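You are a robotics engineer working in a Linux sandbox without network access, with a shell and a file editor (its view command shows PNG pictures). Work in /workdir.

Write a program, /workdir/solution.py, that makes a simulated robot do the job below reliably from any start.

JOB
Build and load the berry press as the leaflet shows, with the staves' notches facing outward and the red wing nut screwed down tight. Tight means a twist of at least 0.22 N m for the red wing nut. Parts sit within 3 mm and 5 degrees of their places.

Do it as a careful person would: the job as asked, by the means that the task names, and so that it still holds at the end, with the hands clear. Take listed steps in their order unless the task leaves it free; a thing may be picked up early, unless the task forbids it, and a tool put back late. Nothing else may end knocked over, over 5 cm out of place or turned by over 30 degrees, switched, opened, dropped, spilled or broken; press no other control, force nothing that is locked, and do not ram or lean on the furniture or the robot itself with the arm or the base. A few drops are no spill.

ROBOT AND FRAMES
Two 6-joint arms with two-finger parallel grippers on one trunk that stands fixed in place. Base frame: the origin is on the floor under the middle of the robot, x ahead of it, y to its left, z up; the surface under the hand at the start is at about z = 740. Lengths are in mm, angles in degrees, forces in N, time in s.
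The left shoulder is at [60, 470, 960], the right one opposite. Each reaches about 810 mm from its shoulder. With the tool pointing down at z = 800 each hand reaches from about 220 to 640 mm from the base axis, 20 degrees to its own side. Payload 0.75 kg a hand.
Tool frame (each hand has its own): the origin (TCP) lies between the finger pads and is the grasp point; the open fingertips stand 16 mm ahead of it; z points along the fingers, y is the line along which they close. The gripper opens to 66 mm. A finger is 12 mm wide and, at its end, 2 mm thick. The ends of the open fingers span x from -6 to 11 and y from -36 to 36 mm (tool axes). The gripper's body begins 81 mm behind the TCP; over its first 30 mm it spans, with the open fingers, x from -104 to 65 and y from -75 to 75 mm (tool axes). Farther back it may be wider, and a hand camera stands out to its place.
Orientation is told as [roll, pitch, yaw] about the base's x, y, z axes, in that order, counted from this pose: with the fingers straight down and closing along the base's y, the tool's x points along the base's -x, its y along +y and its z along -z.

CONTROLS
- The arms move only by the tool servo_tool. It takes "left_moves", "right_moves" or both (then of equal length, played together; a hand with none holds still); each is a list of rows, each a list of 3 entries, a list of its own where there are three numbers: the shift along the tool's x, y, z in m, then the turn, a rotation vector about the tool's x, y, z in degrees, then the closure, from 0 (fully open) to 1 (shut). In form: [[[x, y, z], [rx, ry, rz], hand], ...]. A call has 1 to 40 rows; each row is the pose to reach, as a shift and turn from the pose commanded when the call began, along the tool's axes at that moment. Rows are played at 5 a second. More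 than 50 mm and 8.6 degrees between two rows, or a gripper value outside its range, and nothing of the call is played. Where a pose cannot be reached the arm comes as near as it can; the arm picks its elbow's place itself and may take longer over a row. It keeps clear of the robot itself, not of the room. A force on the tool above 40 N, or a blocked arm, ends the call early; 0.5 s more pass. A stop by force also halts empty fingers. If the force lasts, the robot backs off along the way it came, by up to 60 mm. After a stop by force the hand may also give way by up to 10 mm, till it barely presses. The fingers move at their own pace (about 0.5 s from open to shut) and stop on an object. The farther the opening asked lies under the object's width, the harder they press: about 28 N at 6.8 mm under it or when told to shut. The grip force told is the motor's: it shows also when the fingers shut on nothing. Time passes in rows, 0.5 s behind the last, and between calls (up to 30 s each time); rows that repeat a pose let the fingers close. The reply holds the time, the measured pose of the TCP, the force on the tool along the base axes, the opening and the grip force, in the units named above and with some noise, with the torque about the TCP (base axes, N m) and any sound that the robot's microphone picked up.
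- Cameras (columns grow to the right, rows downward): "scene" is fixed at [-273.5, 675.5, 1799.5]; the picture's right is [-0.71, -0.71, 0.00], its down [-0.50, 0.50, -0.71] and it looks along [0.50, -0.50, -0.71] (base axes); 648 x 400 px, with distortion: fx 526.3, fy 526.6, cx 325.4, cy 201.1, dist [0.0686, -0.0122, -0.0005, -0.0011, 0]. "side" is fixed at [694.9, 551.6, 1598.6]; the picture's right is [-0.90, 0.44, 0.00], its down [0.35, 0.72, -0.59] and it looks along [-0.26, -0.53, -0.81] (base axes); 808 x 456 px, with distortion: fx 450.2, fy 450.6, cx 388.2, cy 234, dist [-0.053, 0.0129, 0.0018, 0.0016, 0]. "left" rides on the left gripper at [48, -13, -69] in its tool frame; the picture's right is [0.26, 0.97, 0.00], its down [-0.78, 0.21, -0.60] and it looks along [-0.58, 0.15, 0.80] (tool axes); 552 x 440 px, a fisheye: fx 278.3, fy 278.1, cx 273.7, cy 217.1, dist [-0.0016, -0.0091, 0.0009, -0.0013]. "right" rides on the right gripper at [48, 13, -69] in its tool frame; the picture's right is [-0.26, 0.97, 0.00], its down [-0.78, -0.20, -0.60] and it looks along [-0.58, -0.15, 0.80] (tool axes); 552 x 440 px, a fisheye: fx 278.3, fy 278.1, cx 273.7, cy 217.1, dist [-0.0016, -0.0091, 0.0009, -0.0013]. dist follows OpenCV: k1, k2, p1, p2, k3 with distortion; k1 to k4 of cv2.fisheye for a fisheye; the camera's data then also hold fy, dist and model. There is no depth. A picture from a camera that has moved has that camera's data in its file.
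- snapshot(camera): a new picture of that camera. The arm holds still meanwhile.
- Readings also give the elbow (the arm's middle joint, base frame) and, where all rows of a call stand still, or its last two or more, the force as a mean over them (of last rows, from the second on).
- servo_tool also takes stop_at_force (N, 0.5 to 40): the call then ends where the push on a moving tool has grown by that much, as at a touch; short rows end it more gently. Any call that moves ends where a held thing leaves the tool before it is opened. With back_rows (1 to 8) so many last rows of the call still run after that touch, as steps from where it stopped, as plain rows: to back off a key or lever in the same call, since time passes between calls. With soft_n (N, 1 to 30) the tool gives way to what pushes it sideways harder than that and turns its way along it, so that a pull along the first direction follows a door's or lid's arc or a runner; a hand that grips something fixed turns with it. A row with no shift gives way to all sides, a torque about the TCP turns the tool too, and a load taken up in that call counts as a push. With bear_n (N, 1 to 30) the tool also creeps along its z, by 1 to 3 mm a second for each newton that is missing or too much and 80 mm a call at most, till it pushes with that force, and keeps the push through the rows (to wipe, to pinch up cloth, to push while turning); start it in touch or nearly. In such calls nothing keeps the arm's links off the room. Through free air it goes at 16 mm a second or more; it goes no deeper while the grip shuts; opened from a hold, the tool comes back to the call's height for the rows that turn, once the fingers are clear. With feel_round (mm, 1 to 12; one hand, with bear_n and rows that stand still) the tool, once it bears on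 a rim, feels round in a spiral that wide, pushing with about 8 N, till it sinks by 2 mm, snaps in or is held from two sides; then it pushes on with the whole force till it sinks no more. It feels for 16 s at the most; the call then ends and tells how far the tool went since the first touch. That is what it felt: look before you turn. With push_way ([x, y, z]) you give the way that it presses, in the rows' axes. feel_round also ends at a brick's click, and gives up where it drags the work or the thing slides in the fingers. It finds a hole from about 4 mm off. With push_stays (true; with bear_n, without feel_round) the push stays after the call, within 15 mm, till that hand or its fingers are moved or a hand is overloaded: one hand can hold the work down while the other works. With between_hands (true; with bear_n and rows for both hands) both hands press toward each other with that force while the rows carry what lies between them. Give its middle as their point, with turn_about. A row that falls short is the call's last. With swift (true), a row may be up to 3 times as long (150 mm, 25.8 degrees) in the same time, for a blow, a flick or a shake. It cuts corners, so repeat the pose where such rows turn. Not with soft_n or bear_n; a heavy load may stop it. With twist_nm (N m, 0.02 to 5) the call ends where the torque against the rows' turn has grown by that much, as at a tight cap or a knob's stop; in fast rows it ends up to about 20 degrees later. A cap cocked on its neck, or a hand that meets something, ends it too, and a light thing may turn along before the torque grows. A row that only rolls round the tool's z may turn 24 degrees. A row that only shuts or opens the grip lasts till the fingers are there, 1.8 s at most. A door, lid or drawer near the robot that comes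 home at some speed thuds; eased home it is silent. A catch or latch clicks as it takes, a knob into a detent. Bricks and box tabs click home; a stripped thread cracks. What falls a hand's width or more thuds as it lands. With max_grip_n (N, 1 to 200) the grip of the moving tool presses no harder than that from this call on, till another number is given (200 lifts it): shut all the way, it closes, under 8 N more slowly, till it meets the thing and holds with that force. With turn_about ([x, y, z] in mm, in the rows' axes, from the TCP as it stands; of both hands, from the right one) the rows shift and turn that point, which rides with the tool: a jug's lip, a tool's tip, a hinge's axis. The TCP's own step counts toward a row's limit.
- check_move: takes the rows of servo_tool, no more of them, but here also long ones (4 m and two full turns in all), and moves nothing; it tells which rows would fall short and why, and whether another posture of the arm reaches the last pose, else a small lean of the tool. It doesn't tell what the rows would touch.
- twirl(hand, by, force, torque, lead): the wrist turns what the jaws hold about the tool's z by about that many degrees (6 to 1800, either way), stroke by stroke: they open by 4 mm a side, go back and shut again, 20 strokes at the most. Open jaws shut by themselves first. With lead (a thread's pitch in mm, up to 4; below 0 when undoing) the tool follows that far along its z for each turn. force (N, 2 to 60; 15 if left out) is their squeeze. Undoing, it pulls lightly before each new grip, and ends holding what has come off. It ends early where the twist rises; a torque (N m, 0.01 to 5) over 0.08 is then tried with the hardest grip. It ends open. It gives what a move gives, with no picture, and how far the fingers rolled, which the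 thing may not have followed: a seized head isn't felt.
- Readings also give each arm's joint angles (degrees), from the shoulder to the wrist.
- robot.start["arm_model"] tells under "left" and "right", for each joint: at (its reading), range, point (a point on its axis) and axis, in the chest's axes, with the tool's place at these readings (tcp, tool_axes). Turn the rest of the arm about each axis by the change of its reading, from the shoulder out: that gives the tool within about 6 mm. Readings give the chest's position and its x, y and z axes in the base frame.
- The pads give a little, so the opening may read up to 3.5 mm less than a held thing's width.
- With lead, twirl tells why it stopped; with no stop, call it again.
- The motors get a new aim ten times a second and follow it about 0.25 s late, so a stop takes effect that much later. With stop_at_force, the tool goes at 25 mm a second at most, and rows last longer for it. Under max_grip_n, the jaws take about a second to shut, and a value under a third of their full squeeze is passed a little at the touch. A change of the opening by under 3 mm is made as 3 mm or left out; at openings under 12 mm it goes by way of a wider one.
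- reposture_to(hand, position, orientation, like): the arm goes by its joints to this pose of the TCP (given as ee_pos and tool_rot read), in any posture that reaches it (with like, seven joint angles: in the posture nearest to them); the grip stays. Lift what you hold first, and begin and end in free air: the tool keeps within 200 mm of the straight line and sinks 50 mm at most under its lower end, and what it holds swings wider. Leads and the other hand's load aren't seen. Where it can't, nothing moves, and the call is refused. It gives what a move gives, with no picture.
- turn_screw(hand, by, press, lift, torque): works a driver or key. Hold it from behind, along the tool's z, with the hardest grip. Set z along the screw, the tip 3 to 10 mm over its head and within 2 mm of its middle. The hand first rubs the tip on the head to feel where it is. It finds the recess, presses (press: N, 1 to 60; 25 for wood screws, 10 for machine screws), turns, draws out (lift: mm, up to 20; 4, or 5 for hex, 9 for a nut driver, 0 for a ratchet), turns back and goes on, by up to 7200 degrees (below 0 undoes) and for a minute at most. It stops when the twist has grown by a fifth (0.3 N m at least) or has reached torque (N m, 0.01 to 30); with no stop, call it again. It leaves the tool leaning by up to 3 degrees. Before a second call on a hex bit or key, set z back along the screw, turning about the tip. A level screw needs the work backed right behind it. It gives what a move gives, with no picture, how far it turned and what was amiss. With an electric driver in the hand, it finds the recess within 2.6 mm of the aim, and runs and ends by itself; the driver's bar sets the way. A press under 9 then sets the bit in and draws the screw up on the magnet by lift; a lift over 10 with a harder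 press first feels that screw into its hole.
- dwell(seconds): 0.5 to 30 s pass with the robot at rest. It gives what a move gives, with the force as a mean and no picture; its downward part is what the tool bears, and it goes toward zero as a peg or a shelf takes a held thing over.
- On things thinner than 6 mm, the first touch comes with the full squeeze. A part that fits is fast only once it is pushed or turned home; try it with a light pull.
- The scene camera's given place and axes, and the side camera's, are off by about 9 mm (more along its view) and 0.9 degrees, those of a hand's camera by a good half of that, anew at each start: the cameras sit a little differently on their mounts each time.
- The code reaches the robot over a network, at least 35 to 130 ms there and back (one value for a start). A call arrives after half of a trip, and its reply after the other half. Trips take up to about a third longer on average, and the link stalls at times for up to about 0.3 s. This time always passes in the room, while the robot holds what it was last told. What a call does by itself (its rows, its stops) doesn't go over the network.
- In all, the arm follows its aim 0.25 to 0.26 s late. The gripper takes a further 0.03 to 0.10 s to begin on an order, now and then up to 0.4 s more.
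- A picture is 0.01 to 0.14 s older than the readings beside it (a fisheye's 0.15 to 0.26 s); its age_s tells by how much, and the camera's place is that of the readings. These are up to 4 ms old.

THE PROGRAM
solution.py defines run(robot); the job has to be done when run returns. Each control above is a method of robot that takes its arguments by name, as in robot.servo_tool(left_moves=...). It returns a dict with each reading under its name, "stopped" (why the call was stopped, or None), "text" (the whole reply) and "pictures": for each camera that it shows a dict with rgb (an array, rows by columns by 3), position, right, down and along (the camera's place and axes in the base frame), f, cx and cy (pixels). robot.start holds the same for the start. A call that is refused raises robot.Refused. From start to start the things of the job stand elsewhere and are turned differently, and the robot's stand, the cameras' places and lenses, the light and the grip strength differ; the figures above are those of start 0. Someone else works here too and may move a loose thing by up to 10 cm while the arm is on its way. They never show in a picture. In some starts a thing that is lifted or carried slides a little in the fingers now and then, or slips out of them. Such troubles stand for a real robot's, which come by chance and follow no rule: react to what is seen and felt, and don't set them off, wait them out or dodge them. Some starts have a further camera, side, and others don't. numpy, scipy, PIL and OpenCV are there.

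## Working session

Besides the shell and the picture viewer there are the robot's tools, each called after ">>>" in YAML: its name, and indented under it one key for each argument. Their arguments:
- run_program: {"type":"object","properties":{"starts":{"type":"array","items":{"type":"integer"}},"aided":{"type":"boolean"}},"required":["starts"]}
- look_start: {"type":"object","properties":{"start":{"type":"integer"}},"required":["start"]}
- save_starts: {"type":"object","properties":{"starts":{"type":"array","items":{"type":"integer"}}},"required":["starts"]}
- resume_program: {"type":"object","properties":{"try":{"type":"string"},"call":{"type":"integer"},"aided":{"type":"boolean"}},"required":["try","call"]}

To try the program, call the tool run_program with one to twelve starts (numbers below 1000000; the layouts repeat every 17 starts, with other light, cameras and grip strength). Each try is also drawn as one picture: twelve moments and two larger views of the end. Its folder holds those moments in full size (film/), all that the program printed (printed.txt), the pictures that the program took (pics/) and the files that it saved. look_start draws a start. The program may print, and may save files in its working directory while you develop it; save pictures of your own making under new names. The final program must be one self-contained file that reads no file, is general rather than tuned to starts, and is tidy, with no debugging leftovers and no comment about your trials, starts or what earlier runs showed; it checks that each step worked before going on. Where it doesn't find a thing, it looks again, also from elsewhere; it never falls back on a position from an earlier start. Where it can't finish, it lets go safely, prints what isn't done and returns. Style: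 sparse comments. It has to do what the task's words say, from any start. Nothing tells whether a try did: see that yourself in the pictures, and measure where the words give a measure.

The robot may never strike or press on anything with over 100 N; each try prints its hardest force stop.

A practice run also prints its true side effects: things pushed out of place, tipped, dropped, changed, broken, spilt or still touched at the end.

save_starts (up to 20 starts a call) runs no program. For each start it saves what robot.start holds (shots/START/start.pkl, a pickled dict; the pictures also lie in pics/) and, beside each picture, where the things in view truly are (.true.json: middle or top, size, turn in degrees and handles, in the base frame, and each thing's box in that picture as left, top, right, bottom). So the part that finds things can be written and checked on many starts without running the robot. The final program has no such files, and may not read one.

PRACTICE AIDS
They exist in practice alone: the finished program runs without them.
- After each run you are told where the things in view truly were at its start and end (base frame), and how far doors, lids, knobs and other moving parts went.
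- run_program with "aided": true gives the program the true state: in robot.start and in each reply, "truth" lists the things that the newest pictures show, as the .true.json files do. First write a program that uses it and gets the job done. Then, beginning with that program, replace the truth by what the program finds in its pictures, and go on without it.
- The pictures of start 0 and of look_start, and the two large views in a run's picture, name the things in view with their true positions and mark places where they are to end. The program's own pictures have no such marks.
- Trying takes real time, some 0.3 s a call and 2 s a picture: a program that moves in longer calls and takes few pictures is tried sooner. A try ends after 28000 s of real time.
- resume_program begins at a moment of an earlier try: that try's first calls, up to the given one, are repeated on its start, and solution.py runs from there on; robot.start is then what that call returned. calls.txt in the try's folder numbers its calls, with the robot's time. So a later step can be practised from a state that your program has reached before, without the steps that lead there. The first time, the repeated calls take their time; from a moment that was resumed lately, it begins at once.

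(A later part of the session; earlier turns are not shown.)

View /workdir/tmp/a.png

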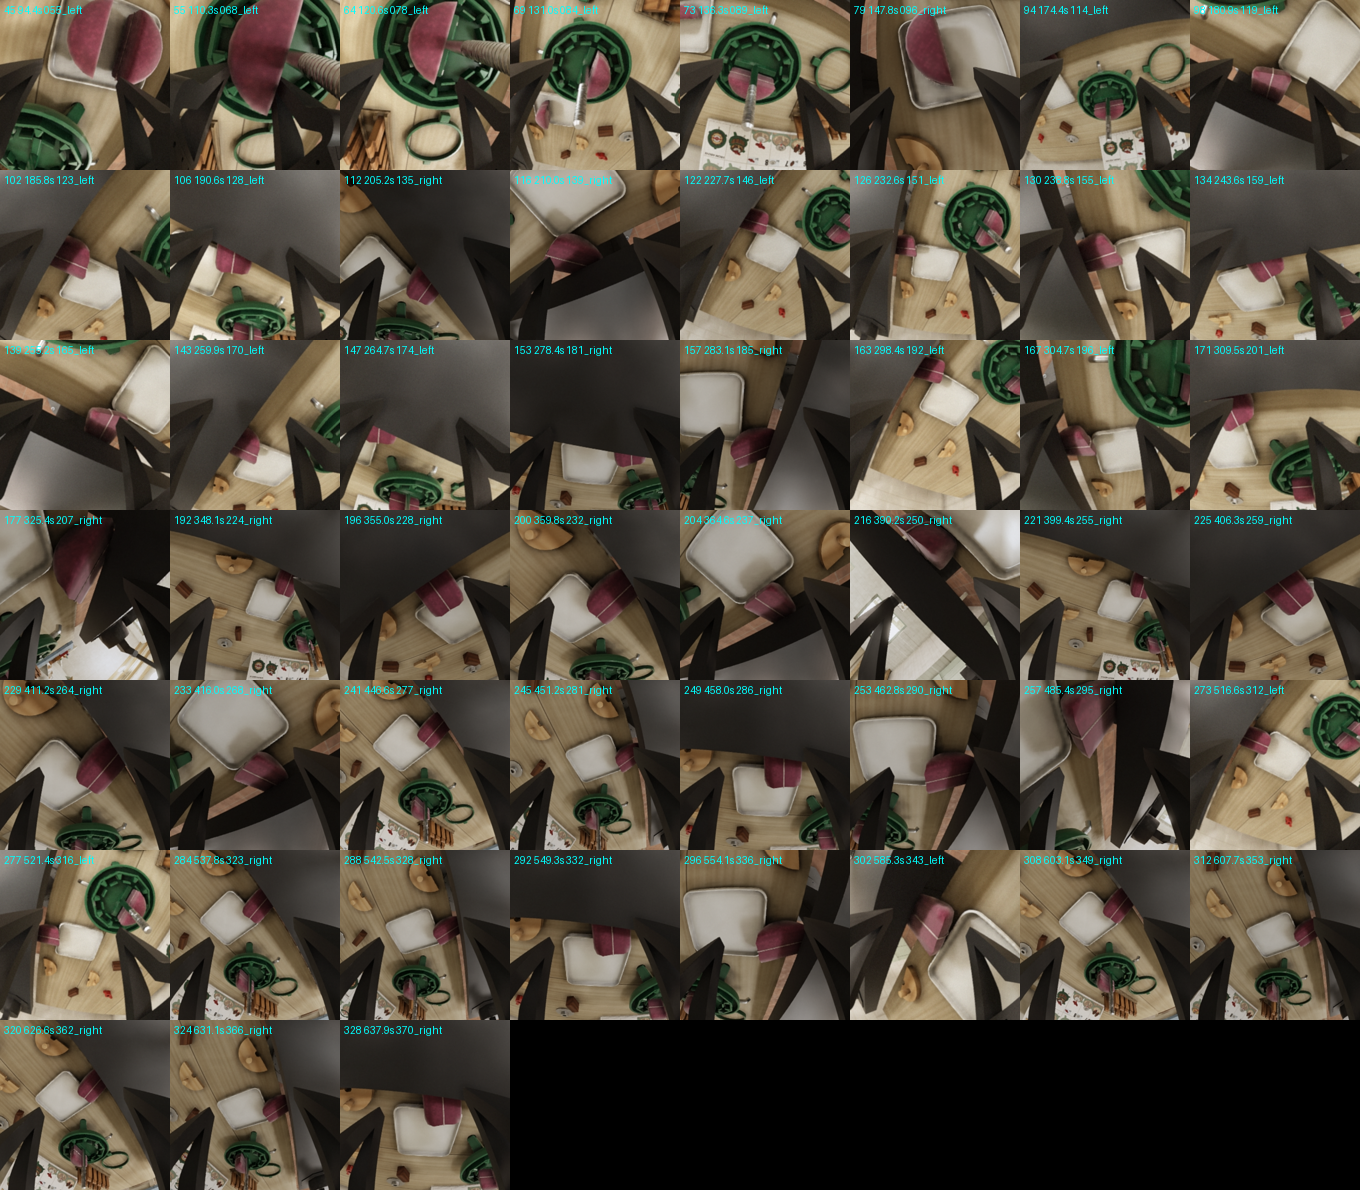

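```bash
cd /workdir; wc -l solution.py src/*; cat src/70_job.py
```

```text
  2580 solution.py
    99 src/10_geom.py
    41 src/15_kin.py
   136 src/18_shape.py
    46 src/20_shapes.py
    30 src/22_base.py
   103 src/24_parts.py
    37 src/30_view.py
    38 src/32_colours.py
   163 src/35_fit.py
   134 src/37_find.py
    44 src/38_calib.py
    90 src/39_seek.py
   198 src/40_arm.py
   235 src/45_plan.py
   388 src/50_bench.py
   262 src/55_planner.py
   341 src/60_hands.py
   244 src/70_job.py
  5209 total


# ---------------------------------------------------------------- the job

TURNING = Grasp((0, 0, 15), 0, 0, 33.2, 16, pad=(0, 0, 8))
PITCH, SEATED, TWIST = 2.3, 181.2, 0.35
ROLL, RISE = 168.0, 26.0
OVERSHOOT = {BAG: 0.4, BLOCK: 0.5}  # the hand's camera under-reads an error along its own line of sight


class Builder(Handler):
    tight = False

    def draw_base(self):
        for _ in range(8):
            side, shift, hindrances = self.better_place()
            log('base at', offset(self.base), 'awkward', self.awkwardness(self.base[:3, 3]), 'shift', side, shift)  #D
            if shift is None:
                return
            if hindrances:
                self.carry(self.clearing(hindrances[0], shift), hindrances[0].kind)
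                continue
            arm, T = self.arms[side], self.rim_grasp(side, shift)
            self.travel(arm, T @ pose(z=-60))
            if not self.check_base(arm):
                self.find_base()
                continue
            arm.open(15)
            arm.move(T @ pose(z=-24))
            arm.settle(T @ pose(z=-20), within=1)
            arm.move(T, CREEP)
            arm.close(200)
            log('rim', change(T, arm.tool))  #D
            self.drag(arm, shift)
            arm.open(13)
            arm.sag = SAG
            arm.move(arm.tool @ pose(z=-70))
            arm.open()
            if not self.place_base(arm):
                self.find_base()

    def drag(self, arm, shift):
        """Draws the base by its rim, keeping the fingers from climbing out."""
        start, moved = arm.tool, np.zeros(3)
        aim = shifted(start, -10 * EZ)
        for _ in range(20):
            if (shift - moved) @ unit(shift) < 5 or arm.width < 2:
                break
            last, aim = aim, shifted(aim, (shift - moved) * min(1, 20 / norm(shift - moved)))
            arm.sag = SAG
            try:
                arm.follow(arm.line(aim, last), (3, 2), rest=0)
                aim = shifted(aim, np.clip(0.5 * (arm.force[2] - 1), -5, 5) * EZ)
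            except Slipped:
                aim = shifted(start, change(start, arm.tool)[:3] * [1, 1, 0] - 8 * EZ)
            moved = change(start, arm.tool)[:3] * [1, 1, 0]
            log('drag', change(start, arm.tool), change(arm.tool, aim)[:3], arm.width, arm.force)  #D
        arm.sag = SAG
        arm.follow([joints(arm.side, shifted(start, moved))], CREEP)
        self.base = shifted(self.base, moved)

    def carry(self, move, kind):
        if not move:
            raise Unfinished('no way was found to move the ' + kind.name)
        thing, arm, grasp, T, goal, seat, relay = move
        log('move', arm.side, (GRASPS[kind] + RIGHTING[kind]).index(grasp), 'lean %.0f' % lean_of(T @ grasp.T @ DOWN), T[:3, 3], goal[:3, 3], bool(seat))  #D
        base, rise = self.base, clearance(thing.seat)
        if seat and seat.play and thing.seat is seat:
            goal = min((goal @ pose(yaw=a) for a in range(0, 360, kind.period)), key=lambda G: gap(G, T)[1])
            rise, ahead = NUDGE + 5 * thing.jammed, unit((T @ grasp.T)[:3, 0] * [1, 1, 0])
            goal = shifted(goal, ahead * np.clip(OVERSHOOT.get(kind, 0) * ahead @ (goal - T)[:3, 3], -1.5, 1.5))
        for attempt in range(8):
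            try:
                if not self.holder() and (attempt or not self.pick(thing, arm, grasp, T, rise)):
                    return
                if relay and not attempt:
                    self.hand_over(arm, *relay)
                if attempt > 4 or not arm.held or (seat and (arm.askew or self.base is not base)):
                    done = self.set_aside(self.holder())
                else:
                    done = self.put(arm, goal, seat, polar(135 * attempt, 1.2 * (attempt > 0))[:2])
                if done:
                    return
            except Slipped:
                self.recover(self.busy)
            thing.failures[arm.side, grasp] += 0.5
        raise Unfinished('the ' + kind.name + ' could not be put down')

    def rescue(self, things, seat):
        """A move for one of some fallen parts, the highest first."""
        for thing in sorted(things, key=lambda t: -t.points()[:, 2].max()):
            move = (lean_of(thing.T) < 30 and self.plan([thing], seat)) or self.righting(thing) or self.passing(thing)
            if move:
                return move
        return None

    def advance(self, things, seat):
        """Does the next thing toward filling a seat. Fallen parts come first if they lie at the press, else last."""
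        standing, fallen = [t for t in things if not t.tumbled], [t for t in things if t.tumbled]
        move = self.rescue(filter(self.at_press, fallen), seat) or (standing and self.plan(standing, seat))
        if not move and self.missing:
            while self.missing:
                self.find(self.missing.pop())
            return
        move = move or self.rescue([t for t in fallen if not self.at_press(t)], seat)
        stuck = (t for t in things if t.drags < 3 and (t.tumbled or (t.T[2, 3] < TABLE + 2 and not self.takes(t))))
        if move or not any(map(self.drag_free, stuck)):
            self.carry(move, seat.kind)

    def fill(self, seats):
        """Fills seats of one kind, the farthest first, and sets again what sits badly."""
        kind, resets = seats[0].kind, Counter()
        seats = sorted(seats, key=lambda s: -norm((self.base @ s.at)[:3, 3] - SHOULDER['left']))
        for _ in range(18 + 4 * len(seats)):
            done = [t.seat for t in self.of(kind) if t.seat and (not t.amiss or resets[t.seat] > 3)]
            seat = next((s for s in seats if s not in done), None)
            if seat is None:
                return
            there = [t for t in self.of(kind) if t.seat is seat]
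            resets[seat] += len(there)
            self.advance(there or [t for t in self.of(kind) if t.seat not in seats[:seats.index(seat)]], seat)
        raise Unfinished('the ' + kind.name + ' would not go into its place')

    def hub(self, arm, nut):
        """The tool's pose on the nut that leaves the wrist the longest stroke."""
        poses = [pose(*self.base[:2, 3], nut.T[2, 3], yaw_of(nut.T) + a) @ TURNING.T for a in (0, 180)]
        return min(poses, key=lambda T: (joints(arm.side, T)[5] - arm.offset[5] + ROLL) % 360)

    def sight_nut(self, arm, nut):
        """Measures how high the nut stands on the spindle and how it is turned."""
        pic, fits = arm.picture(), []
        for spin in (0, 60, -60):
            body = Body(NUT.parts, pose(*self.base[:2, 3], nut.T[2, 3], yaw_of(nut.T) + spin), (0.5, 0.5, 4, 1, 1, 20))
            swing(arm.view(pic), body, [[0], [0], span(6, 2), [0], [0], span(32, 4)])
            nut.T, expected = body.T, nut.T
            view, bodies = self.look(arm, {nut: (0.5, 0.5, 3, 1, 1, 6)}, True, 12, arm.view(pic))
            fits.append((bodies[nut].score, view, bodies[nut].T))
            nut.T = expected
            log('nut %.2f' % bodies[nut].score, offset(inv(self.base) @ bodies[nut].T), body.d[[2, 5]], bodies[nut].d[[2, 5]])  #D
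            if bodies[nut].score > 0.45:
                break
        _, view, nut.T = max(fits, key=first)
        arm.adopt(view)

    def stroke(self, arm, nut):
        """Turns the nut on as far as the wrist goes; True if the twist has risen to the mark."""
        arm.roll(joints(arm.side, self.hub(arm, nut))[5] - (arm.q + arm.offset)[5], 23)
        self.sight_nut(arm, nut)
        goal = self.hub(arm, nut)
        spin = joints(arm.side, goal)[5] - (arm.q + arm.offset)[5]
        if abs(spin) > 5:
            arm.roll(spin, 23)
        arm.settle(goal @ pose(z=-RISE), within=1)
        arm.move(goal, GENTLE)
        arm.settle(goal, within=1)
        arm.close(200)
        start, tight = arm.q[5], False
        try:
            if abs(arm.width - TURNING.width) < 4:
                arm.roll(ROLL - start, 3 if nut.T[2, 3] < TABLE + SEATED + 4 else 12, twist_nm=TWIST)
        except Slipped as why:
            tight = 'torque' in str(why)
        log('stroke', arm.q[5] - start, arm.width, change(goal, arm.tool)[:3], arm.force, arm.reply[arm.side + '_wrist_torque'], tight)  #D
        nut.T = shifted(nut.T @ pose(yaw=start - arm.q[5]), PITCH * (start - arm.q[5]) / 360 * EZ)
        if not arm.synced:
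            arm.sync()
        arm.ease()
        arm.open(TURNING.opening)
        arm.move(shifted(arm.tool, RISE * EZ), (10, 3), rest=0)
        return tight

    def screw(self):
        nut, = self.of(NUT)
        arm = self.arms[nearer(self.base[:3, 3])]
        arm.open(TURNING.opening)
        self.travel(arm, lean_to_reach(arm.side, self.hub(arm, nut) @ pose(z=-RISE), np.zeros(3)))
        stops = 0
        for _ in range(30):
            try:
                stops = (stops + 1) * (self.stroke(arm, nut) and nut.T[2, 3] < TABLE + SEATED + 4)
                if stops == 2:
                    self.sight_nut(arm, nut)  #D
                    self.tight = True
                    return
            except Slipped:
                self.recover(arm)
        raise Unfinished('the wing nut would not come tight')

    def persist(self, step, *arguments):
        """Takes a step up again after a move of it was cut short."""
        for attempt in range(4):
            try:
                if attempt and self.busy:
                    self.recover(self.busy)
                    if self.holder() and not self.set_aside(self.holder()):
                        continue
                return step(*arguments)
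            except Slipped as reason:
                why = reason
        raise Unfinished('the arm was stopped: %s' % why)

    def build(self):
        for step in (self.survey, self.draw_base):
            if step.__name__ in self.__dict__.setdefault('passed', []): continue  #D
            self.persist(step)
            self.passed.append(step.__name__); mark(self, step.__name__)  #D
        for kind, seats in SEATS.items():
            self.persist(self.fill, seats)
            if kind is BOARD:
                self.persist(self.gauge, HOOP)
                self.persist(self.fill, SEATS[HOOP])
            mark(self, seats[0].kind.name)  #D
        self.persist(self.screw)

    def undone(self):
        good = [t.seat for t in self.things if not t.amiss]
        steps = ['seating the ' + kind.name for kind, seats in SEATS.items() if any(seat not in good for seat in seats)]
        return steps + ['tightening the wing nut'] * (not self.tight)

    def leave(self):
        """Lets go of what is held and takes the hands away."""
        arm = self.busy
        for _ in range(3 if arm else 0):
            try:
                if arm.held:
                    load = apply(arm.tool @ arm.grip, arm.held.kind.shape.skin(4))
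                    arm.move(shifted(arm.tool, -self.relief(arm.held).drop(load) * EZ), CREEP)
                    self.release(arm, arm.width + 8)
                return self.park(arm)
            except (Slipped, arm.robot.Refused):
                arm.sync()
                arm.open(arm.width + 8)


def run(robot):
    builder = Builder(robot)
    builder = revive(builder)  #D
    try:
        builder.build()
    except Exception as reason:
        log(_tb.format_exc())  #D
        print('Stopped:', reason)
    builder.leave()
    print('Not done: ' + ', '.join(builder.undone()) if builder.undone() else 'The press is built and screwed down.')
```

```bash
cd /workdir; ls; ls -d */ | head -30; ls runs 2>/dev/null | tail -15; cat tmp/j45.txt | cut -c1-200
```

```text
__pycache__
build.py
dev
lg
pics
runs
shots
solution.py
src
start0
tmp
__pycache__/
dev/
pics/
runs/
shots/
src/
start0/
tmp/
044_start249
044_start250
044_start251
044_start252
044_start253
045_start254
045_start255
045_start256
045_start257
045_start258
045_start259
045_start260
045_start261
045_start262
045_start263
254|290 42 -88|320 -17 349 80 277 101 249 3 351 7 362 43 317 102 247 77 236 40 282 -18|298 41 875 92|327 43 821 -89|328 43 872 -89|299 18 884 -87|268 40 821 92
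255|312 62 -89|341 2 257 60 270 24 302 2 372 25 383 63 370 99 339 122 269 98 300 122|320 61 875 -89|290 61 821 91|292 61 872 91|321 37 884 -89|350 63 821 -89
256|398 134 -100|363 178 344 144 436 188 397 195 350 105 376 77 463 160 414 70 468 121 450 87|407 133 875 80|377 136 821 80|433 128 872 -100|410 158 884 -100|435 127 821 -100
257|438 174 -83|473 118 493 218 420 233 401 132 502 144 509 182 459 237 392 205 385 167 435 114|448 175 875 -83|476 179 821 -83|474 179 872 -82|450 150 884 97|418 173 821 97
258|308 36 -88|337 -23 368 1 299 -24 266 -2 253 35 379 38 366 75 334 97 263 72 295 96|315 36 875 -88|286 34 821 92|288 35 872 91|316 62 884 91|345 37 821 -88
259|430 155 -82|484 200 411 213 377 148 428 95 494 127 501 165 450 218 383 186 394 113 466 100|438 155 875 -82|467 161 821 -82|467 159 872 -82|442 131 884 97|409 153 821 98
261|316 48 -110|385 62 327 108 265 67 383 24 360 -7 322 -18 363 95 289 97 264 28 285 -4|324 44 875 -110|295 55 821 69|350 36 872 -111|317 23 884 -110|350 34 821 -110
262|292 38 -79|343 85 270 95 238 28 292 -23 330 -15 362 51 309 102 243 66 256 -7 357 13|300 38 875 -80|330 45 821 -80|327 45 872 -79|296 63 884 100|269 35 821 101
263|430 154 -87|502 157 488 193 422 94 461 95 491 120 456 215 390 114 376 151 416 214 386 189|438 155 875 -88|468 155 821 -87|411 152 872 92|440 129 884 -88|409 154 821 93
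```

```bash
cd /workdir; ls runs/045_start260 | head; wc -l runs/045_start260/calls.txt; sed -n 60,200p runs/045_start260/calls.txt | cut -c1-160; cat runs/045_start260/printed.txt
```

```text
calls.txt
film
film.png
pics
printed.txt
solution.py
723 runs/045_start260/calls.txt
60 115.5 s servo_tool
61 116.9 s servo_tool
62 118.7 s servo_tool
63 120.5 s servo_tool
64 120.6 s snapshot
65 126.0 s servo_tool
66 128.2 s servo_tool
67 128.3 s snapshot
68 130.9 s servo_tool
69 131.0 s snapshot
70 133.6 s servo_tool
71 133.7 s snapshot
72 136.2 s servo_tool
73 136.3 s snapshot
74 138.9 s servo_tool
75 139.0 s snapshot
76 143.3 s servo_tool
77 144.1 s reposture_to
78 147.7 s servo_tool
79 147.8 s snapshot
80 149.2 s servo_tool
81 151.2 s servo_tool
82 152.6 s servo_tool
83 154.2 s servo_tool
84 157.5 s servo_tool
85 158.3 s reposture_to
86 160.5 s servo_tool
87 162.2 s servo_tool
88 164.2 s servo_tool
89 168.8 s servo_tool
90 169.5 s reposture_to
91 172.2 s servo_tool
92 172.3 s snapshot
93 174.3 s servo_tool
94 174.4 s snapshot
95 176.6 s servo_tool
96 176.7 s snapshot
97 180.8 s servo_tool
98 180.9 s snapshot
99 183.2 s servo_tool
100 183.3 s snapshot
101 185.7 s servo_tool
102 185.8 s snapshot
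103 188.1 s servo_tool
104 188.2 s snapshot
105 190.5 s servo_tool
106 190.6 s snapshot
107 197.8 s servo_tool
108 198.6 s reposture_to
109 202.5 s servo_tool
110 202.6 s snapshot
111 205.1 s servo_tool
112 205.2 s snapshot
113 207.5 s servo_tool
114 207.6 s snapshot
115 209.9 s servo_tool
116 210.0 s snapshot
117 219.1 s servo_tool
118 219.9 s reposture_to
119 224.8 s servo_tool
120 224.9 s snapshot
121 227.6 s servo_tool
122 227.7 s snapshot
123 229.9 s servo_tool
124 230.0 s snapshot
125 232.5 s servo_tool
126 232.6 s snapshot
127 236.3 s servo_tool
128 236.4 s snapshot
129 238.7 s servo_tool
130 238.8 s snapshot
131 241.1 s servo_tool
132 241.2 s snapshot
133 243.5 s servo_tool
134 243.6 s snapshot
135 245.9 s servo_tool
136 245.9 s snapshot
137 253.9 s servo_tool
138 255.1 s servo_tool
139 255.2 s snapshot
140 257.5 s servo_tool
141 257.5 s snapshot
142 259.9 s servo_tool
143 259.9 s snapshot
144 262.2 s servo_tool
145 262.3 s snapshot
146 264.6 s servo_tool
147 264.7 s snapshot
148 271.3 s servo_tool
149 272.0 s reposture_to
150 275.9 s servo_tool
151 276.0 s snapshot
152 278.3 s servo_tool
153 278.4 s snapshot
154 280.7 s servo_tool
155 280.8 s snapshot
156 283.1 s servo_tool
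157 283.1 s snapshot
158 285.5 s servo_tool
159 285.6 s snapshot
160 293.8 s servo_tool
161 294.6 s reposture_to
162 298.3 s servo_tool
163 298.4 s snapshot
164 302.2 s servo_tool
165 302.3 s snapshot
166 304.6 s servo_tool
167 304.7 s snapshot
168 307.0 s servo_tool
169 307.1 s snapshot
170 309.4 s servo_tool
171 309.5 s snapshot
172 311.8 s servo_tool
173 311.9 s snapshot
174 320.1 s servo_tool
175 320.9 s reposture_to
176 325.4 s servo_tool
177 325.4 s snapshot
178 326.9 s servo_tool
179 328.0 s servo_tool
180 329.2 s servo_tool
181 331.4 s servo_tool
182 332.7 s servo_tool
183 334.3 s servo_tool
184 337.2 s servo_tool
185 338.0 s reposture_to
186 340.2 s servo_tool
187 341.9 s servo_tool
188 343.5 s servo_tool
189 346.0 s servo_tool
190 346.1 s snapshot
191 348.1 s servo_tool
192 348.1 s snapshot
193 350.5 s servo_tool
194 350.5 s snapshot
195 354.9 s servo_tool
196 355.0 s snapshot
197 357.3 s servo_tool
198 357.4 s snapshot
199 359.7 s servo_tool
200 359.8 s snapshot
Stopped: the pulp bag would not go into its place
Not done: seating the pulp bag, seating the stave, seating the hoop, seating the half board, seating the block, seating the plate, seating the wing nut, tightening the wing nut
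```

```bash
cd /workdir; cat src/55_planner.py src/60_hands.py
```

```text
# ---------------------------------------------------------------- choosing moves

LIFT = 20.0


def clearance(seat):
    """How far a part has to rise to be free."""
    return seat.depth + 5 if seat else LIFT


def handiness(shoulder, origin, p):
    """What it costs to use a place of the table for something that comes from the origin."""
    return norm(p - origin) + 3 * abs(norm((p - shoulder)[:2]) - 430)


def least(prices, count):
    return sorted((key for key in prices if prices[key] < np.inf), key=prices.get)[:count]


def choose(options):
    """The cheapest of some pairs of cost and move, if any of them can be made."""
    cost, move = min(options, key=first, default=(np.inf, None))
    return move if cost < np.inf else None


def meetings(kind, side, hold, grasp):
    """Poses of a part between the arms at which the hand that holds it and the one that takes it lean alike."""
    up, across = -unit(hold.T[:3, 2] + grasp.T[:3, 2]), unit(hold.T[:3, 2] - grasp.T[:3, 2])
    frame = np.eye(4)
    frame[:3, :3] = across, np.cross(up, across), up
    for x, y, z, aslant in product((330, 410, 490), (-70, 0, 70), (860, 930, 1000), (-25, 0, 25)):
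        yield pose(x, y, z, aslant - 90 * np.sign(SHOULDER[side][1])) @ frame @ pose(*-kind.middle)


def unhindered(mover, waiter):
    """Whether one hand, drawn back from its pose, can rise past the other; each is a side, a pose and an opening."""
    (side, T, _), (other, still, width) = mover, waiter
    return Relief(apply(still, hand_cloud(other, width))).room(apply(T @ pose(z=-BACK), hand_cloud(side, OPEN))) >= 12


def cheapest(ways, count):
    """The best few of some ways to hold a part, for each arm."""
    ranked = sorted(ways, key=lambda key: ways[key][0] + key[1].cost)
    return [key for side in SHOULDER for key in [key for key in ranked if key[0] == side][:count]]


class Planner(Bench):
    @staticmethod
    def holds(kind, T, relief, rise, how=station):
        """Cost and pose for each arm and grasp that can hold a part there."""
        found = {(side, grasp): how(side, kind, T, grasp, relief, rise) for side in SHOULDER for grasp in GRASPS[kind]}
        return {key: value for key, value in found.items() if value[0] < np.inf}

    def takes(self, thing):
        """The ways to take a part from where it is."""
        relief = self.relief(thing)
        found = self.holds(thing.kind, thing.T, relief, clearance(thing.seat))
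        if thing.kind is BLOCK and not thing.seat and min([cost for cost, _ in found.values()], default=np.inf) > 4:
            askew = self.holds(BLOCK, thing.T, relief, LIFT, skewed)
            found = {key: value for key, value in askew.items() if key[1].width < 30} | found
        return found

    def spots(self, kind, relief, order, tight=False, rest=None):
        """Free poses on the table, in the order of a cost of their places."""
        nearest = max(self.front + (10 if tight else kind.radius - 10), 245)
        places = [np.array([x, y, TABLE]) for x in np.arange(nearest, 640, 20) for y in range(-560, 561, 20)]
        period, rest = (kind.period, np.eye(4)) if rest is None else (360, rest)
        cloud = np.vstack([kind.shape.skin(4), apply(rest, kind.shape.skin(4))]) * [1, 1, 0]
        for p in sorted(places, key=order)[:500]:
            for yaw in range(0, period, 45):
                if relief.room(apply(pose(*p, yaw), cloud)) >= (7.5 if tight else 12):
                    yield pose(*p, yaw) @ rest

    def halts(self, thing, seat, relief):
        """Where a part may be put down to be taken up anew: the pose, the seat if it is one, and what that costs."""
        for other in SEATS[thing.kind]:
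            if other is not seat and all(t.seat is not other for t in self.things):
                yield self.base @ other.at, other, 7 if other.play else 3
        for tight in (False, True):
            for T in self.spots(thing.kind, relief, lambda p: max(norm((p - s)[:2]) for s in SHOULDER.values()), tight):
                yield T, None, (20 if thing.kind is STAVE else 3) + 10 * tight

    @staticmethod
    def lifts(thing, side, relief):
        """For each grasp by which an arm can lift a fallen part: the cost, and the part's pose that it goes by."""
        twins = [thing.T @ pose(yaw=a) for a in range(0, 360, max(thing.kind.period, 30))]
        ways = {g: min(((rate(side, T @ g.entry, g.opening, relief, LIFT), T) for T in twins), key=first)
                for g in GRASPS[thing.kind] + RIGHTING[thing.kind]}
        return {g: (cost + g.cost + thing.distrust(side, g), T) for g, (cost, T) in ways.items() if cost < np.inf}

    def righting(self, thing):
        """A move that gets a fallen part onto its foot, or else lays it down where this can be done."""
        kind, relief, table, options = thing.kind, self.relief(thing), pose(z=TABLE), []
        feet = [(kind.resting(way), 0) for way in (0 * EX, 180 * EX)[:1 + kind.reversible]]
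        feet += [(kind.resting(way), 1 + norm(way) / 30) for way in TIPPING.get(kind, [])]
        lying = [(kind.resting(way), None) for way in LYING.get(kind, [])]
        for side in SHOULDER:
            lifts, order = self.lifts(thing, side, relief), partial(handiness, SHOULDER[side], thing.T[:3, 3])
            finishes = {g: g.cost + min(slant(side, table @ rest @ g.T, g.opening) + extra for rest, extra in feet)
                        for g in RIGHTING[kind] if lifts}
            for rest, extra in feet + lying:
                bare, enough = table @ rest, len(options) + 100
                usable = least({g: cost + slant(side, bare @ g.T, g.opening) for g, (cost, _) in lifts.items()}, 10)
                onward = least({g: cost + slant(side, bare @ g.entry, g.opening)
                                for g, cost in finishes.items() if extra is None}, 12)
                if not usable or (extra is None and not onward):
                    continue
                for goal in islice(self.spots(kind, relief, order, rest=rest), 400):
                    ends = {g: lifts[g][0] + rate(side, goal @ g.T, g.opening, relief, LIFT) for g in usable}
                    then = extra
                    if onward and min(ends.values()) < np.inf:
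                        then = 4 + min(finishes[g] + rate(side, goal @ g.entry, g.opening, relief, LIFT)
                                       for g in onward)
                    options += [(ends[g] + then, Move(thing, self.arms[side], g, lifts[g][1], goal))
                                for g in least(ends, 10)]
                    if sum(cost < np.inf for cost, _ in options) > enough:
                        break
        log('RIGHT', kind.name, 'cost %.1f' % min([np.inf] + [o[0] for o in options]), len(options))  #D
        return choose(options)

    def passing(self, thing):
        """A move in which one hand lifts a fallen part and holds it out for the other to take by its top."""
        kind, relief, options = thing.kind, self.relief(thing), []
        for side, other in permutations(SHOULDER):
            lifts = self.lifts(thing, side, relief)
            for hold in least({g: cost for g, (cost, _) in lifts.items()}, 6):
                hand = cKDTree(apply(hold.T, hand_cloud(side, hold.opening)))
                (taking, start), fits = lifts[hold], {}
                for g in GRASPS[kind]:
                    room = hand.query(apply(g.entry, hand_cloud(other, g.opening)[::2]), distance_upper_bound=30)[0]
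                    if room.min() > 10:
                        fits[g] = g.cost + 60 / min(room.min(), 30) + thing.distrust(other, g)
                for grasp in least(fits, 5):
                    for T in meetings(kind, side, hold, grasp):
                        hands = (side, T @ hold.T, hold.opening), (other, T @ grasp.T, grasp.opening)
                        cost = taking + fits[grasp] + T[2, 3] / 70 + sum(rate(*h, relief, 40) for h in hands)
                        move = Move(thing, self.arms[side], hold, start, start, None, (T, grasp))
                        options += [(cost, T, hands, move)] * int(cost < np.inf)
        for cost, T, hands, move in sorted(options, key=first)[:60]:
            if relief.room(apply(T, kind.shape.skin(4))) >= 12 and unhindered(*hands) and unhindered(*hands[::-1]):
                log('PASS', 'cost %.1f' % cost, len(options), T[:3, 3], [round(lean_of(h[1] @ DOWN)) for h in hands])  #D
                return move
        return None

    def dragging(self, thing):
        """The arm, the tool's pose on a part's back and the shift that get it the most room."""
        relief, P, middle = self.relief(thing), thing.points(), apply(thing.T, thing.kind.middle)
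        tracks = [[polar(way, length) for length in (0, 15, 30, 45)] for way in range(0, 360, 30)]
        brink = self.front + 60 - middle[0]
        tracks = [track for track in tracks if track[-1][0] > min(brink, -1)]
        crowds = [sum(relief.crowd(P[::9] + shift) for shift in track) + max(0, brink - track[-1][0]) / 100
                  for track in tracks]
        sites = [middle] + [middle + polar(a, 0.6 * thing.kind.radius) for a in range(0, 360, 45)]
        tops = [P[np.argmax(P[:, 2] - np.linalg.norm((P - site)[:, :2], axis=1))] for site in sites]
        options = []
        for side, top, yaw, tilt in product(SHOULDER, tops, range(0, 360, 45), (0, 25, -25)):
            touch = pose(*top, yaw) @ turn(EY * tilt) @ DOWN @ pose(-4, 0, -16)
            for i in np.argsort(crowds)[:3]:
                cost = max(rate(side, shifted(touch, shift + 6 * EZ), 0, relief, 20) for shift in tracks[i])
                cost += 20 * crowds[i] + norm(top - middle) / 5
                options.append((cost, (self.arms[side], touch, tracks[i][-1])))
        log('DRAG FREE', thing.kind.name, min(o[0] for o in options))  #D
        return choose(options)

    def plan(self, things, seat):
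        """The next move toward filling a seat with one of some things: to the seat itself, or to a halt."""
        kind, picks, options = seat.kind, {thing: self.takes(thing) for thing in things}, []
        if kind is STAVE:
            awkward = [t for t in things
                       if picks[t] and min(cost + key[1].cost * 9 for key, (cost, _) in picks[t].items()) > 9]
            things = [t for t in things if t.seat] or awkward or things
        relief = self.relief(*things[:len(things) == 1], *[t for t in things if t.seat is seat])
        if kind is HOOP:
            relief = self.relief(*things, *self.of(STAVE))
        how = partial(station, period=15) if kind is NUT else station
        ends = self.holds(kind, self.base @ seat.at, relief, clearance(seat), how)
        if kind in (PLATE, NUT):
            ends = {key: (cost + (lean_of(key[1].T @ DOWN) / 20) ** 2, T) for key, (cost, T) in ends.items()}

        def pair(thing, places, then, there):
            for key in picks[thing].keys() & places.keys():
                (side, grasp), (taking, start), (placing, goal) = key, picks[thing][key], places[key]
                cost = taking + placing + grasp.cost + then + thing.distrust(side, grasp)
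                options.append((cost, Move(thing, self.arms[side], grasp, start, goal, there)))

        for thing in things:
            pair(thing, ends, 0, seat)
        if ends and min(map(first, options), default=99) > (8 if seat.narrow else 11):
            thing = min(things, key=lambda t: min([cost for cost, _ in picks[t].values()], default=np.inf))
            early, late = cheapest(picks[thing], 12), cheapest(ends, 12)
            relief, enough = self.relief(thing), len(options) + 100
            for T, there, extra in self.halts(thing, seat, relief) if early else ():
                rise = clearance(there)
                onward = extra + min(station(side, kind, T, grasp, relief, rise)[0] + ends[side, grasp][0] + grasp.cost
                                     for side, grasp in late)
                if onward < np.inf:
                    places = {(side, grasp): station(side, kind, T, grasp, relief, rise)
                              for side, grasp in (picks[thing] if there else early)}
                    pair(thing, {key: place for key, place in places.items() if place[0] < np.inf}, onward, there)
                if len(options) > enough:
                    break
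        log('plan', kind.name, SEATS[kind].index(seat), 'cost %.1f' % min(map(first, options), default=np.inf), len(ends), [len(p) for p in picks.values()])  #D
        return choose(options)

    @staticmethod
    def awkwardness(p):
        """About how many extra moves the job takes with the base at this point."""
        left, right = (norm((p - SHOULDER[side])[:2]) for side in ('left', 'right'))
        ring = np.array([p + polar(a, 62) for a in range(0, 360, 18)])
        far = [np.linalg.norm((ring - SHOULDER[side])[:, :2], axis=1) > 564 for side in ('left', 'right')]
        if min(left, right) > 530 or (far[0] & far[1]).any():
            return 100 + min(left, right) / 100
        return far[0].sum() * 0.6 + np.clip((right - 570) / 16, 0, 7)

    def better_place(self):
        """A pull on the base that pays, if any: the arm, the shift, and the parts that lie in the way."""
        here = self.base[:3, 3]
        movable = [t for t in self.things if t.kind not in (STAVE, BAG)]
        fixed = np.vstack([t.points()[::5] for t in self.things + self.fixtures if t not in movable] + [self.walls])
        trees = [cKDTree(P[:, :2]) for P in [fixed] + [t.points()[::5] for t in movable]]
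        feet = np.vstack([BASE.skin(4), SPOUT.skin(4)]) @ self.base[:3, :3].T
        feet = feet[np.linalg.norm(feet[:, :2], axis=1) > 100][::4, :2]

        def room(p):
            return np.array([min(tree.query(feet + p[:2])[0].min(), tree.query(p[:2])[0] - 98) for tree in trees])
        needed, best = np.minimum(room(here) - 1, 12), (self.awkwardness(here), None, None, [])
        for side, aslant, length in product(SHOULDER, span(24, 6), range(20, 200, 10)):
            shift = polar(heading(SHOULDER[side] - here) + aslant, length)
            goal = here + shift
            cost = max(self.awkwardness(goal + polar(a, 7)) for a in (-45, 45)) + 1 + length / 120 + (aslant / 14) ** 2
            if cost >= best[0] or goal[0] < min(self.front + 100, here[0]) or room(goal)[0] < 18:
                continue
            blocked = (room(goal) < 18) | (np.array([room(p) for p in np.linspace(here, goal, 10)]) < needed).any(0)
            cost += 2.5 * blocked.sum()
            if not blocked[0] and cost < best[0] and self.rim_grasp(side, shift) is not None:
                best = cost, side, shift, [t for t, b in zip(movable, blocked[1:]) if b]
        return best[1:]

    def clearing(self, thing, shift):
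        """A move that takes a part out of the way of the base."""
        kind, relief = thing.kind, self.relief(thing)
        picks = self.takes(thing)
        ways = least({key: cost + key[1].cost for key, (cost, _) in picks.items()}, 10)
        track = np.linspace(self.base[:3, 3], self.base[:3, 3] + shift, 10)
< truncated lines 247-322 >
...ld, arm.grasp, arm.grip, arm.girth = thing, grasp, motion(off) @ inv(grasp.T), arm.width
        thing.seat, thing.amiss, thing.jammed = None, False, False
        arm.move(shifted(arm.tool, rise * EZ), GENTLE, rest=0)
        return True

    def sight(self, arm, thing):
        """Measures a part's pose from near by; False if it isn't there."""
        kind = thing.kind
        mates = [t for t in self.of(kind)
                 if norm(t.T[:3, 3] - thing.T[:3, 3]) < 110 and bool(t.seat) == bool(thing.seat)]
        loose = (1.5, 1.5, 0, 1, 1, 2) if kind is STAVE else (6, 6, 0, 0, 0, 6)
        doubt = (1.5, 1.5, 0.5, 1, 1, 3) if thing.seat else loose
        doubts = self.landmarks(kind is HOOP and thing.seat) | {t: TUMBLED if t.tumbled else doubt for t in mates}
        view, bodies = self.look(arm, doubts, bool(thing.seat), 26)
        if kind is STAVE and not self.rack_known:
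            self.rack_known = True
            self.flip_staves()
            flipped = self.look(arm, {t: doubt for t in mates}, False, 26, arm.view(view.pic))[1]
            log('rack', [round(sum(b[t].score for t in mates), 1) for b in (bodies, flipped)])  #D
            if sum(flipped[t].score - bodies[t].score for t in mates) > 0:
                return False
            self.flip_staves()
        good = merit(view, bodies[thing])
        log('sight', kind.name, 'score %.2f merit %.2f' % (bodies[thing].score, good), bodies[thing].d, change(arm.tool, view.tool))  #D
        if bodies[thing].score < 0.35 or (good < 0.08 and not thing.seat and not thing.tumbled):
            if (not thing.seat or bodies[thing].score < 0.25) and not self.holder():
                self.lose(thing)
            return False
        arm.adopt(view)
        thing.T, thing.shaken = bodies[thing].T, False
        return True

    def flip_staves(self):
        for thing in self.of(STAVE):
            thing.T = thing.T @ pose(yaw=180)

    def aim(self, arm, goal, seat, reach=6):
        """Looks at the held part and its seat; returns the tool pose that puts the one in the other."""
        if not self.register(arm, self.landmarks(seat.kind not in (BAG, STAVE)), reach):
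            self.find_base()
            raise Snagged
        arm.bias = 0.8 * arm.bias + 0.2 * arm.offset
        if arm.askew:
            raise Snagged
        return goal @ inv(arm.grip)

    def align(self, arm, goal, seat, height):
        """Steadies the held part that high over its goal, by eye; returns the tool pose at the goal."""
        for _ in range(3):
            T = goal @ inv(arm.grip)
            arm.settle(lean_to_reach(arm.side, shifted(T, height * EZ), arm.grip[:3, 3]), arm.grip[:3, 3], 0.7)
            T = self.aim(arm, goal, seat)
            d = arm.miss(shifted(T, height * EZ), arm.grip[:3, 3])
            log('gate', d)  #D
            if norm(d[:2]) < 1.1 and norm(d[3:]) < 2.2:
                break
        return T

    def present(self, arm, goal, seat, stray):
        """Brings the held part to rest just over its seat's mouth; returns the tool pose at the goal's level."""
        frame, depth, gate = self.base @ seat.at, seat.depth, 8 if seat.narrow else 4
        start, goal = (frame @ shift @ inv(frame) @ goal for shift in (seat.aside, seat.mouth @ pose(*stray)))
        self.travel(arm, lean_to_reach(arm.side, shifted(start @ inv(arm.grip), (depth + 16) * EZ), arm.grip[:3, 3]))
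        T = self.aim(arm, goal, seat, 16)
        over, low = (lean_to_reach(arm.side, shifted(T, (depth + h) * EZ), arm.grip[:3, 3]) for h in (14, gate))
        arm.follow(arm.line(over) + arm.line(low, over), GENTLE)
        return self.align(arm, goal, seat, depth + gate)

    @staticmethod
    def sink(arm, T, height, most=np.inf):
        """Lowers the held part straight down to that height over its goal; returns the height it has reached."""
        arm.move(shifted(arm.tool, max(arm.miss(T, arm.grip[:3, 3])[2] + height, -most) * EZ), CREEP, rest=1)
        log('sunk to', height, arm.miss(T, arm.grip[:3, 3]), arm.force)  #D
        return -arm.miss(T, arm.grip[:3, 3])[2]

    def creep(self, arm, T, height):
        """Lowers the held part in small steps, and keeps it on its line."""
        for _ in range(int((-arm.miss(T, arm.grip[:3, 3])[2] - height) / 3) + 2):
            reached = self.sink(arm, T, height, 3)
            if reached < height + 1:
                break
            arm.steer(shifted(T, reached * EZ), arm.grip[:3, 3], 0.7)

    def lower(self, arm, goal, seat, stray):
        """Takes the held part down to its goal."""
        if seat.play and max(gap(arm.tool @ arm.grip, goal)) < 12:
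            ahead = unit((goal - arm.tool)[:3, 3] * [1, 1, 0]) * RECOIL * (seat.kind is HOOP)
            return self.bed(arm, shifted(goal, ahead), seat, NUDGE)
        T = self.present(arm, goal, seat, stray)
        grip = arm.grip
        if seat.narrow:
            self.creep(arm, T, seat.depth - 1)
        for height in seat.stages:
            reached = self.sink(arm, T, height)
            if reached > height + 7:
                raise Snagged
            if seat.kind is BOARD:
                self.look(arm)
                if gap(grip, arm.grip)[1] > 5:
                    raise Snagged
                arm.steer(shifted(T, reached * EZ), arm.grip[:3, 3], 0.9)
        if seat.play and not seat.fall:
            self.bed(arm, goal, seat, min(seat.stages) - 1)
        elif not any(self.sink(arm, T, seat.fall - 2) < seat.fall + limit for limit in (1.5, seat.proud + 0.5)):
            raise Snagged
        arm.held.jammed = seat.kind is HOOP  # the inner finger tips staves inward; easing the hoop by a lug frees them

    def bed(self, arm, goal, seat, height):
        """The last millimetres into a seat that doesn't guide the part."""
        T = self.align(arm, goal, seat, height)
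        height = self.sink(arm, T, 0.5)
        if height > 6.5:
            raise Snagged
        arm.settle(shifted(T, height * EZ), arm.grip[:3, 3], 0.8)

    def stand(self, arm, goal):
        """Takes the held part down to a place on the table."""
        height = 18 + DANGLE * arm.dangling
        self.travel(arm, lean_to_reach(arm.side, shifted(goal @ inv(arm.grip), height * EZ), arm.grip[:3, 3]))
        if arm.dangling:
            return self.touch_down(arm, goal @ inv(arm.grip))
        self.look(arm)
        T, point = goal @ inv(arm.grip), arm.grip[:3, 3]
        arm.settle(lean_to_reach(arm.side, shifted(T, 8 * EZ), point), point, 3)
        if not any(self.sink(arm, T, -2) < limit for limit in (1.5, 14)):
            raise Snagged

    def touch_down(self, arm, T):
        """Lowers a part that hangs in some unknown way till the table holds the hand up."""
        for height in np.arange(-arm.miss(T, arm.grip[:3, 3])[2] - 6, -5, -6):
            if self.sink(arm, T, height) > height + 5:
                break

    def put(self, arm, goal, seat, stray=(0, 0)):
        """Sets the held part down; where it hangs, backs off and returns False."""
        thing = arm.held
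        try:
            if seat:
                self.lower(arm, goal, seat, stray)
            else:
                self.stand(arm, goal)
        except Snagged:
            log('SNAGGED', gap(inv(arm.grasp.T), arm.grip))  #D
            arm.sag, low = SAG, apply(arm.tool @ arm.grip, thing.kind.shape.skin(4))[:, 2].min()
            arm.move(shifted(arm.tool, max(0, goal[2, 3] + clearance(seat) + 5 - low) * EZ), GENTLE)
            return False
        thing.T, thing.seat, thing.amiss = goal if seat else thing.kind.settled(goal), seat, bool(seat)
        topples = arm.dangling or (thing.tumbled and thing.kind in TIPPING)
        opening = min(arm.width + SLACK.get(thing.kind, OPEN), arm.grasp.opening + 2)
        self.release(arm, arm.width + 6 if arm.dangling else opening)
        if seat:
            self.inspect(arm, thing)
        elif topples:
            thing.shaken = True
            self.lose(thing)
        return True

    def set_aside(self, arm):
        """Puts the held part on a free spot of the table."""
        kind, relief, grasp = arm.held.kind, self.relief(arm.held), copy(arm.grasp)
        for grasp.T, most in product((inv(arm.grip), arm.grasp.T), (4, 12)):
            for T in self.spots(kind, relief, partial(handiness, SHOULDER[arm.side], arm.tool[:3, 3])):
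                cost, goal = station(arm.side, kind, T, grasp, relief, LIFT)
                if cost < most + (lean_of(grasp.T @ DOWN) / 30) ** 2:
                    arm.grip = inv(grasp.T)
                    return self.put(arm, goal, None)
        return False

    def hand_over(self, giver, meeting, grasp):
        """Holds a part out for the other hand to take; the hand that is left empty draws back."""
        thing, taker = giver.held, next(arm for arm in self.arms.values() if arm is not giver)
        self.travel(giver, meeting @ inv(giver.grip))
        self.look(giver)
        thing.T, self.busy = giver.tool @ giver.grip, taker
        if any(self.pick(thing, taker, grasp, thing.T, 0) for _ in range(2)):
            self.busy = giver
            self.release(giver, giver.grasp.opening)

    def drag_free(self, thing):
        """Draws a part that can't be gripped out into the open, with the shut fingertips on its back."""
        move = self.dragging(thing)
        if move:
            arm, touch, shift = move
            middle, thing.drags = apply(thing.T, thing.kind.middle), thing.drags + 1
            self.travel(arm, touch @ pose(z=-BACK))
            if self.sight(arm, thing):
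                press = shifted(touch, apply(thing.T, thing.kind.middle) - middle - 6 * EZ)
                arm.close(200)
                arm.settle(shifted(press, 20 * EZ), within=1.5)
                arm.follow(arm.line(press) + arm.line(shifted(press, shift), press), CREEP)
                self.release(arm, 14)
                thing.shaken = True
                self.lose(thing)
        return move

    def release(self, arm, opening):
        arm.ease()
        arm.open(opening)
        hover = arm.tool @ pose(z=-BACK)
        arm.move(hover, (10, 3), rest=0)
        if self.roomy(arm, hover):
            arm.open()

    def inspect(self, arm, thing):
        """Measures how a part and its mate sit in their seats, and marks those that have to be set again."""
        pic = arm.picture()
        view, bodies = self.look(arm, {thing: (2, 2, 3, 3, 3, 3)}, True, 12, arm.view(pic))
        error = thing.seat.error(inv(self.base) @ bodies[thing].T)
        log('PLACED', thing.kind.name, 'score %.2f' % bodies[thing].score, error)  #D
        mates = [thing]
        if thing.seat.play and error[2] < 4:
            mates = [t for t in self.of(thing.kind) if t.seat]
            for t in mates:
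                t.T = pose(*t.T[:2, 3], TABLE + t.seat.at[2, 3], yaw_of(t.T))
            doubts = self.landmarks(thing.kind is HOOP) | {t: (2, 2, 0, 0, 0, 3) for t in mates}
            view, bodies = self.look(arm, doubts, True, 12, arm.view(pic))
        arm.adopt(view)
        for t in mates:
            if t is thing or bodies[t].score > 0.55:
                t.T = bodies[t].T
                t.amiss = t.jammed or t.seat.rejects(inv(self.base) @ t.T) or bodies[t].score < 0.3
            log('seated' if t is thing else 'mate', t.kind.name, 'score %.2f' % bodies[t].score, t.seat.error(inv(self.base) @ t.T), 'AMISS' * bool(t.amiss), true_error(self, t))  #D
        if thing.kind is STAVE and not thing.amiss:
            thing.T = self.base @ thing.seat.at
        if thing.kind is HOOP and self.wedged(arm, pic):
            thing.amiss = thing.jammed = True
        if thing.seat.play and error[2] < 4 and not thing.jammed:
            self.gauge(thing.kind)

    def gauge(self, kind):
        """Measures the seated parts of a kind from several sides, and marks those that have to be set again."""
        errors = {t: [] for t in self.of(kind) if t.seat and t.seat.error(inv(self.base) @ t.T)[2] < 4}
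        doubts = self.landmarks(True) | {t: (2, 2, 0, 0, 0, 3) for t in errors}
        arm, goals = self.vantages(apply(self.base, LOAD * EZ))
        for goal in goals:
            self.travel(arm, goal)
            if arm.width < OPEN - 4:
                arm.open()
            view = self.look(arm, doubts, True, 20)[0]
            arm.adopt(view)
            view, bodies = self.look(arm, doubts, True, 8, arm.view(view.pic))
            for t in errors:
                log('view', kind.name, SEATS[kind].index(t.seat), '%.2f %.2f %.0f' % (view.score, bodies[t].score, bodies[t].count), t.seat.error(inv(self.base) @ bodies[t].T)[[0, 1, 4]])  #D
                if view.score > 0.4 and bodies[t].score > 0.35:
                    errors[t].append(t.seat.error(inv(self.base) @ bodies[t].T))
        for t, seen in errors.items():
            if len(seen) > 1:
                x, y, _, _, spin = np.mean(seen, 0)
                t.T = self.base @ t.seat.at @ pose(x, y, 0, spin)
                t.amiss = t.jammed or t.seat.rejects(inv(self.base) @ t.T)
            log('gauged', kind.name, SEATS[kind].index(t.seat), len(seen), t.seat.error(inv(self.base) @ t.T)[[0, 1, 4]], 'AMISS' * bool(t.amiss), true_error(self, t))  #D

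    def wedged(self, arm, pic):
        """Whether the hoop holds a stave tipped inward, where it would stand in the way of the boards."""
        staves, top = [t for t in self.of(STAVE) if t.seat], np.array([0, -7, 95])
        bodies = self.look(arm, {t: (0.3, 1, 0.3, 2, 0.5, 0.5) for t in staves}, True, 10, arm.view(pic))[1]
        leans = [top[1] - apply(inv(t.T) @ bodies[t].T, top)[1] for t in staves if bodies[t].score > 0.4]
        log('leans', np.array(leans))  #D
        return max(leans, default=0) > 2.5

    def recover(self, arm):
        """After a move that was cut short: lifts the hand clear, and finds the part again if it has fallen."""
        arm.sync()
        thing = arm.held
        dropped = thing and arm.width < min(arm.girth / 2, 3)
        log('RECOVER', thing and thing.kind.name, 'held' * bool(arm.held), 'dropped' * bool(dropped), arm.tool[:3, 3], arm.width)  #D
        if dropped:
            T, arm.held, thing.shaken = arm.tool @ arm.grip, None, True
            free = [seat for seat in SEATS[thing.kind] if all(t.seat is not seat for t in self.things)]
            thing.seat = next((seat for seat in free if norm((T - self.base @ seat.at)[:2, 3]) < 15), None)
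            thing.T = pose(*T[:2, 3], TABLE + thing.seat.at[2, 3] if thing.seat else thing.kind.level, yaw_of(T))
        elif not arm.held:
            arm.open(max(arm.width, 14))
        arm.move(lean_to_reach(arm.side, shifted(arm.tool, 30 * EZ), np.zeros(3)), GENTLE)
        if dropped:
            arm.move(lean_to_reach(arm.side, shifted(arm.tool, 40 * EZ), np.zeros(3)))
            arm.open()
            if thing.seat:
                self.inspect(arm, thing)
                thing.amiss = True
            else:
                self.lose(thing)
```

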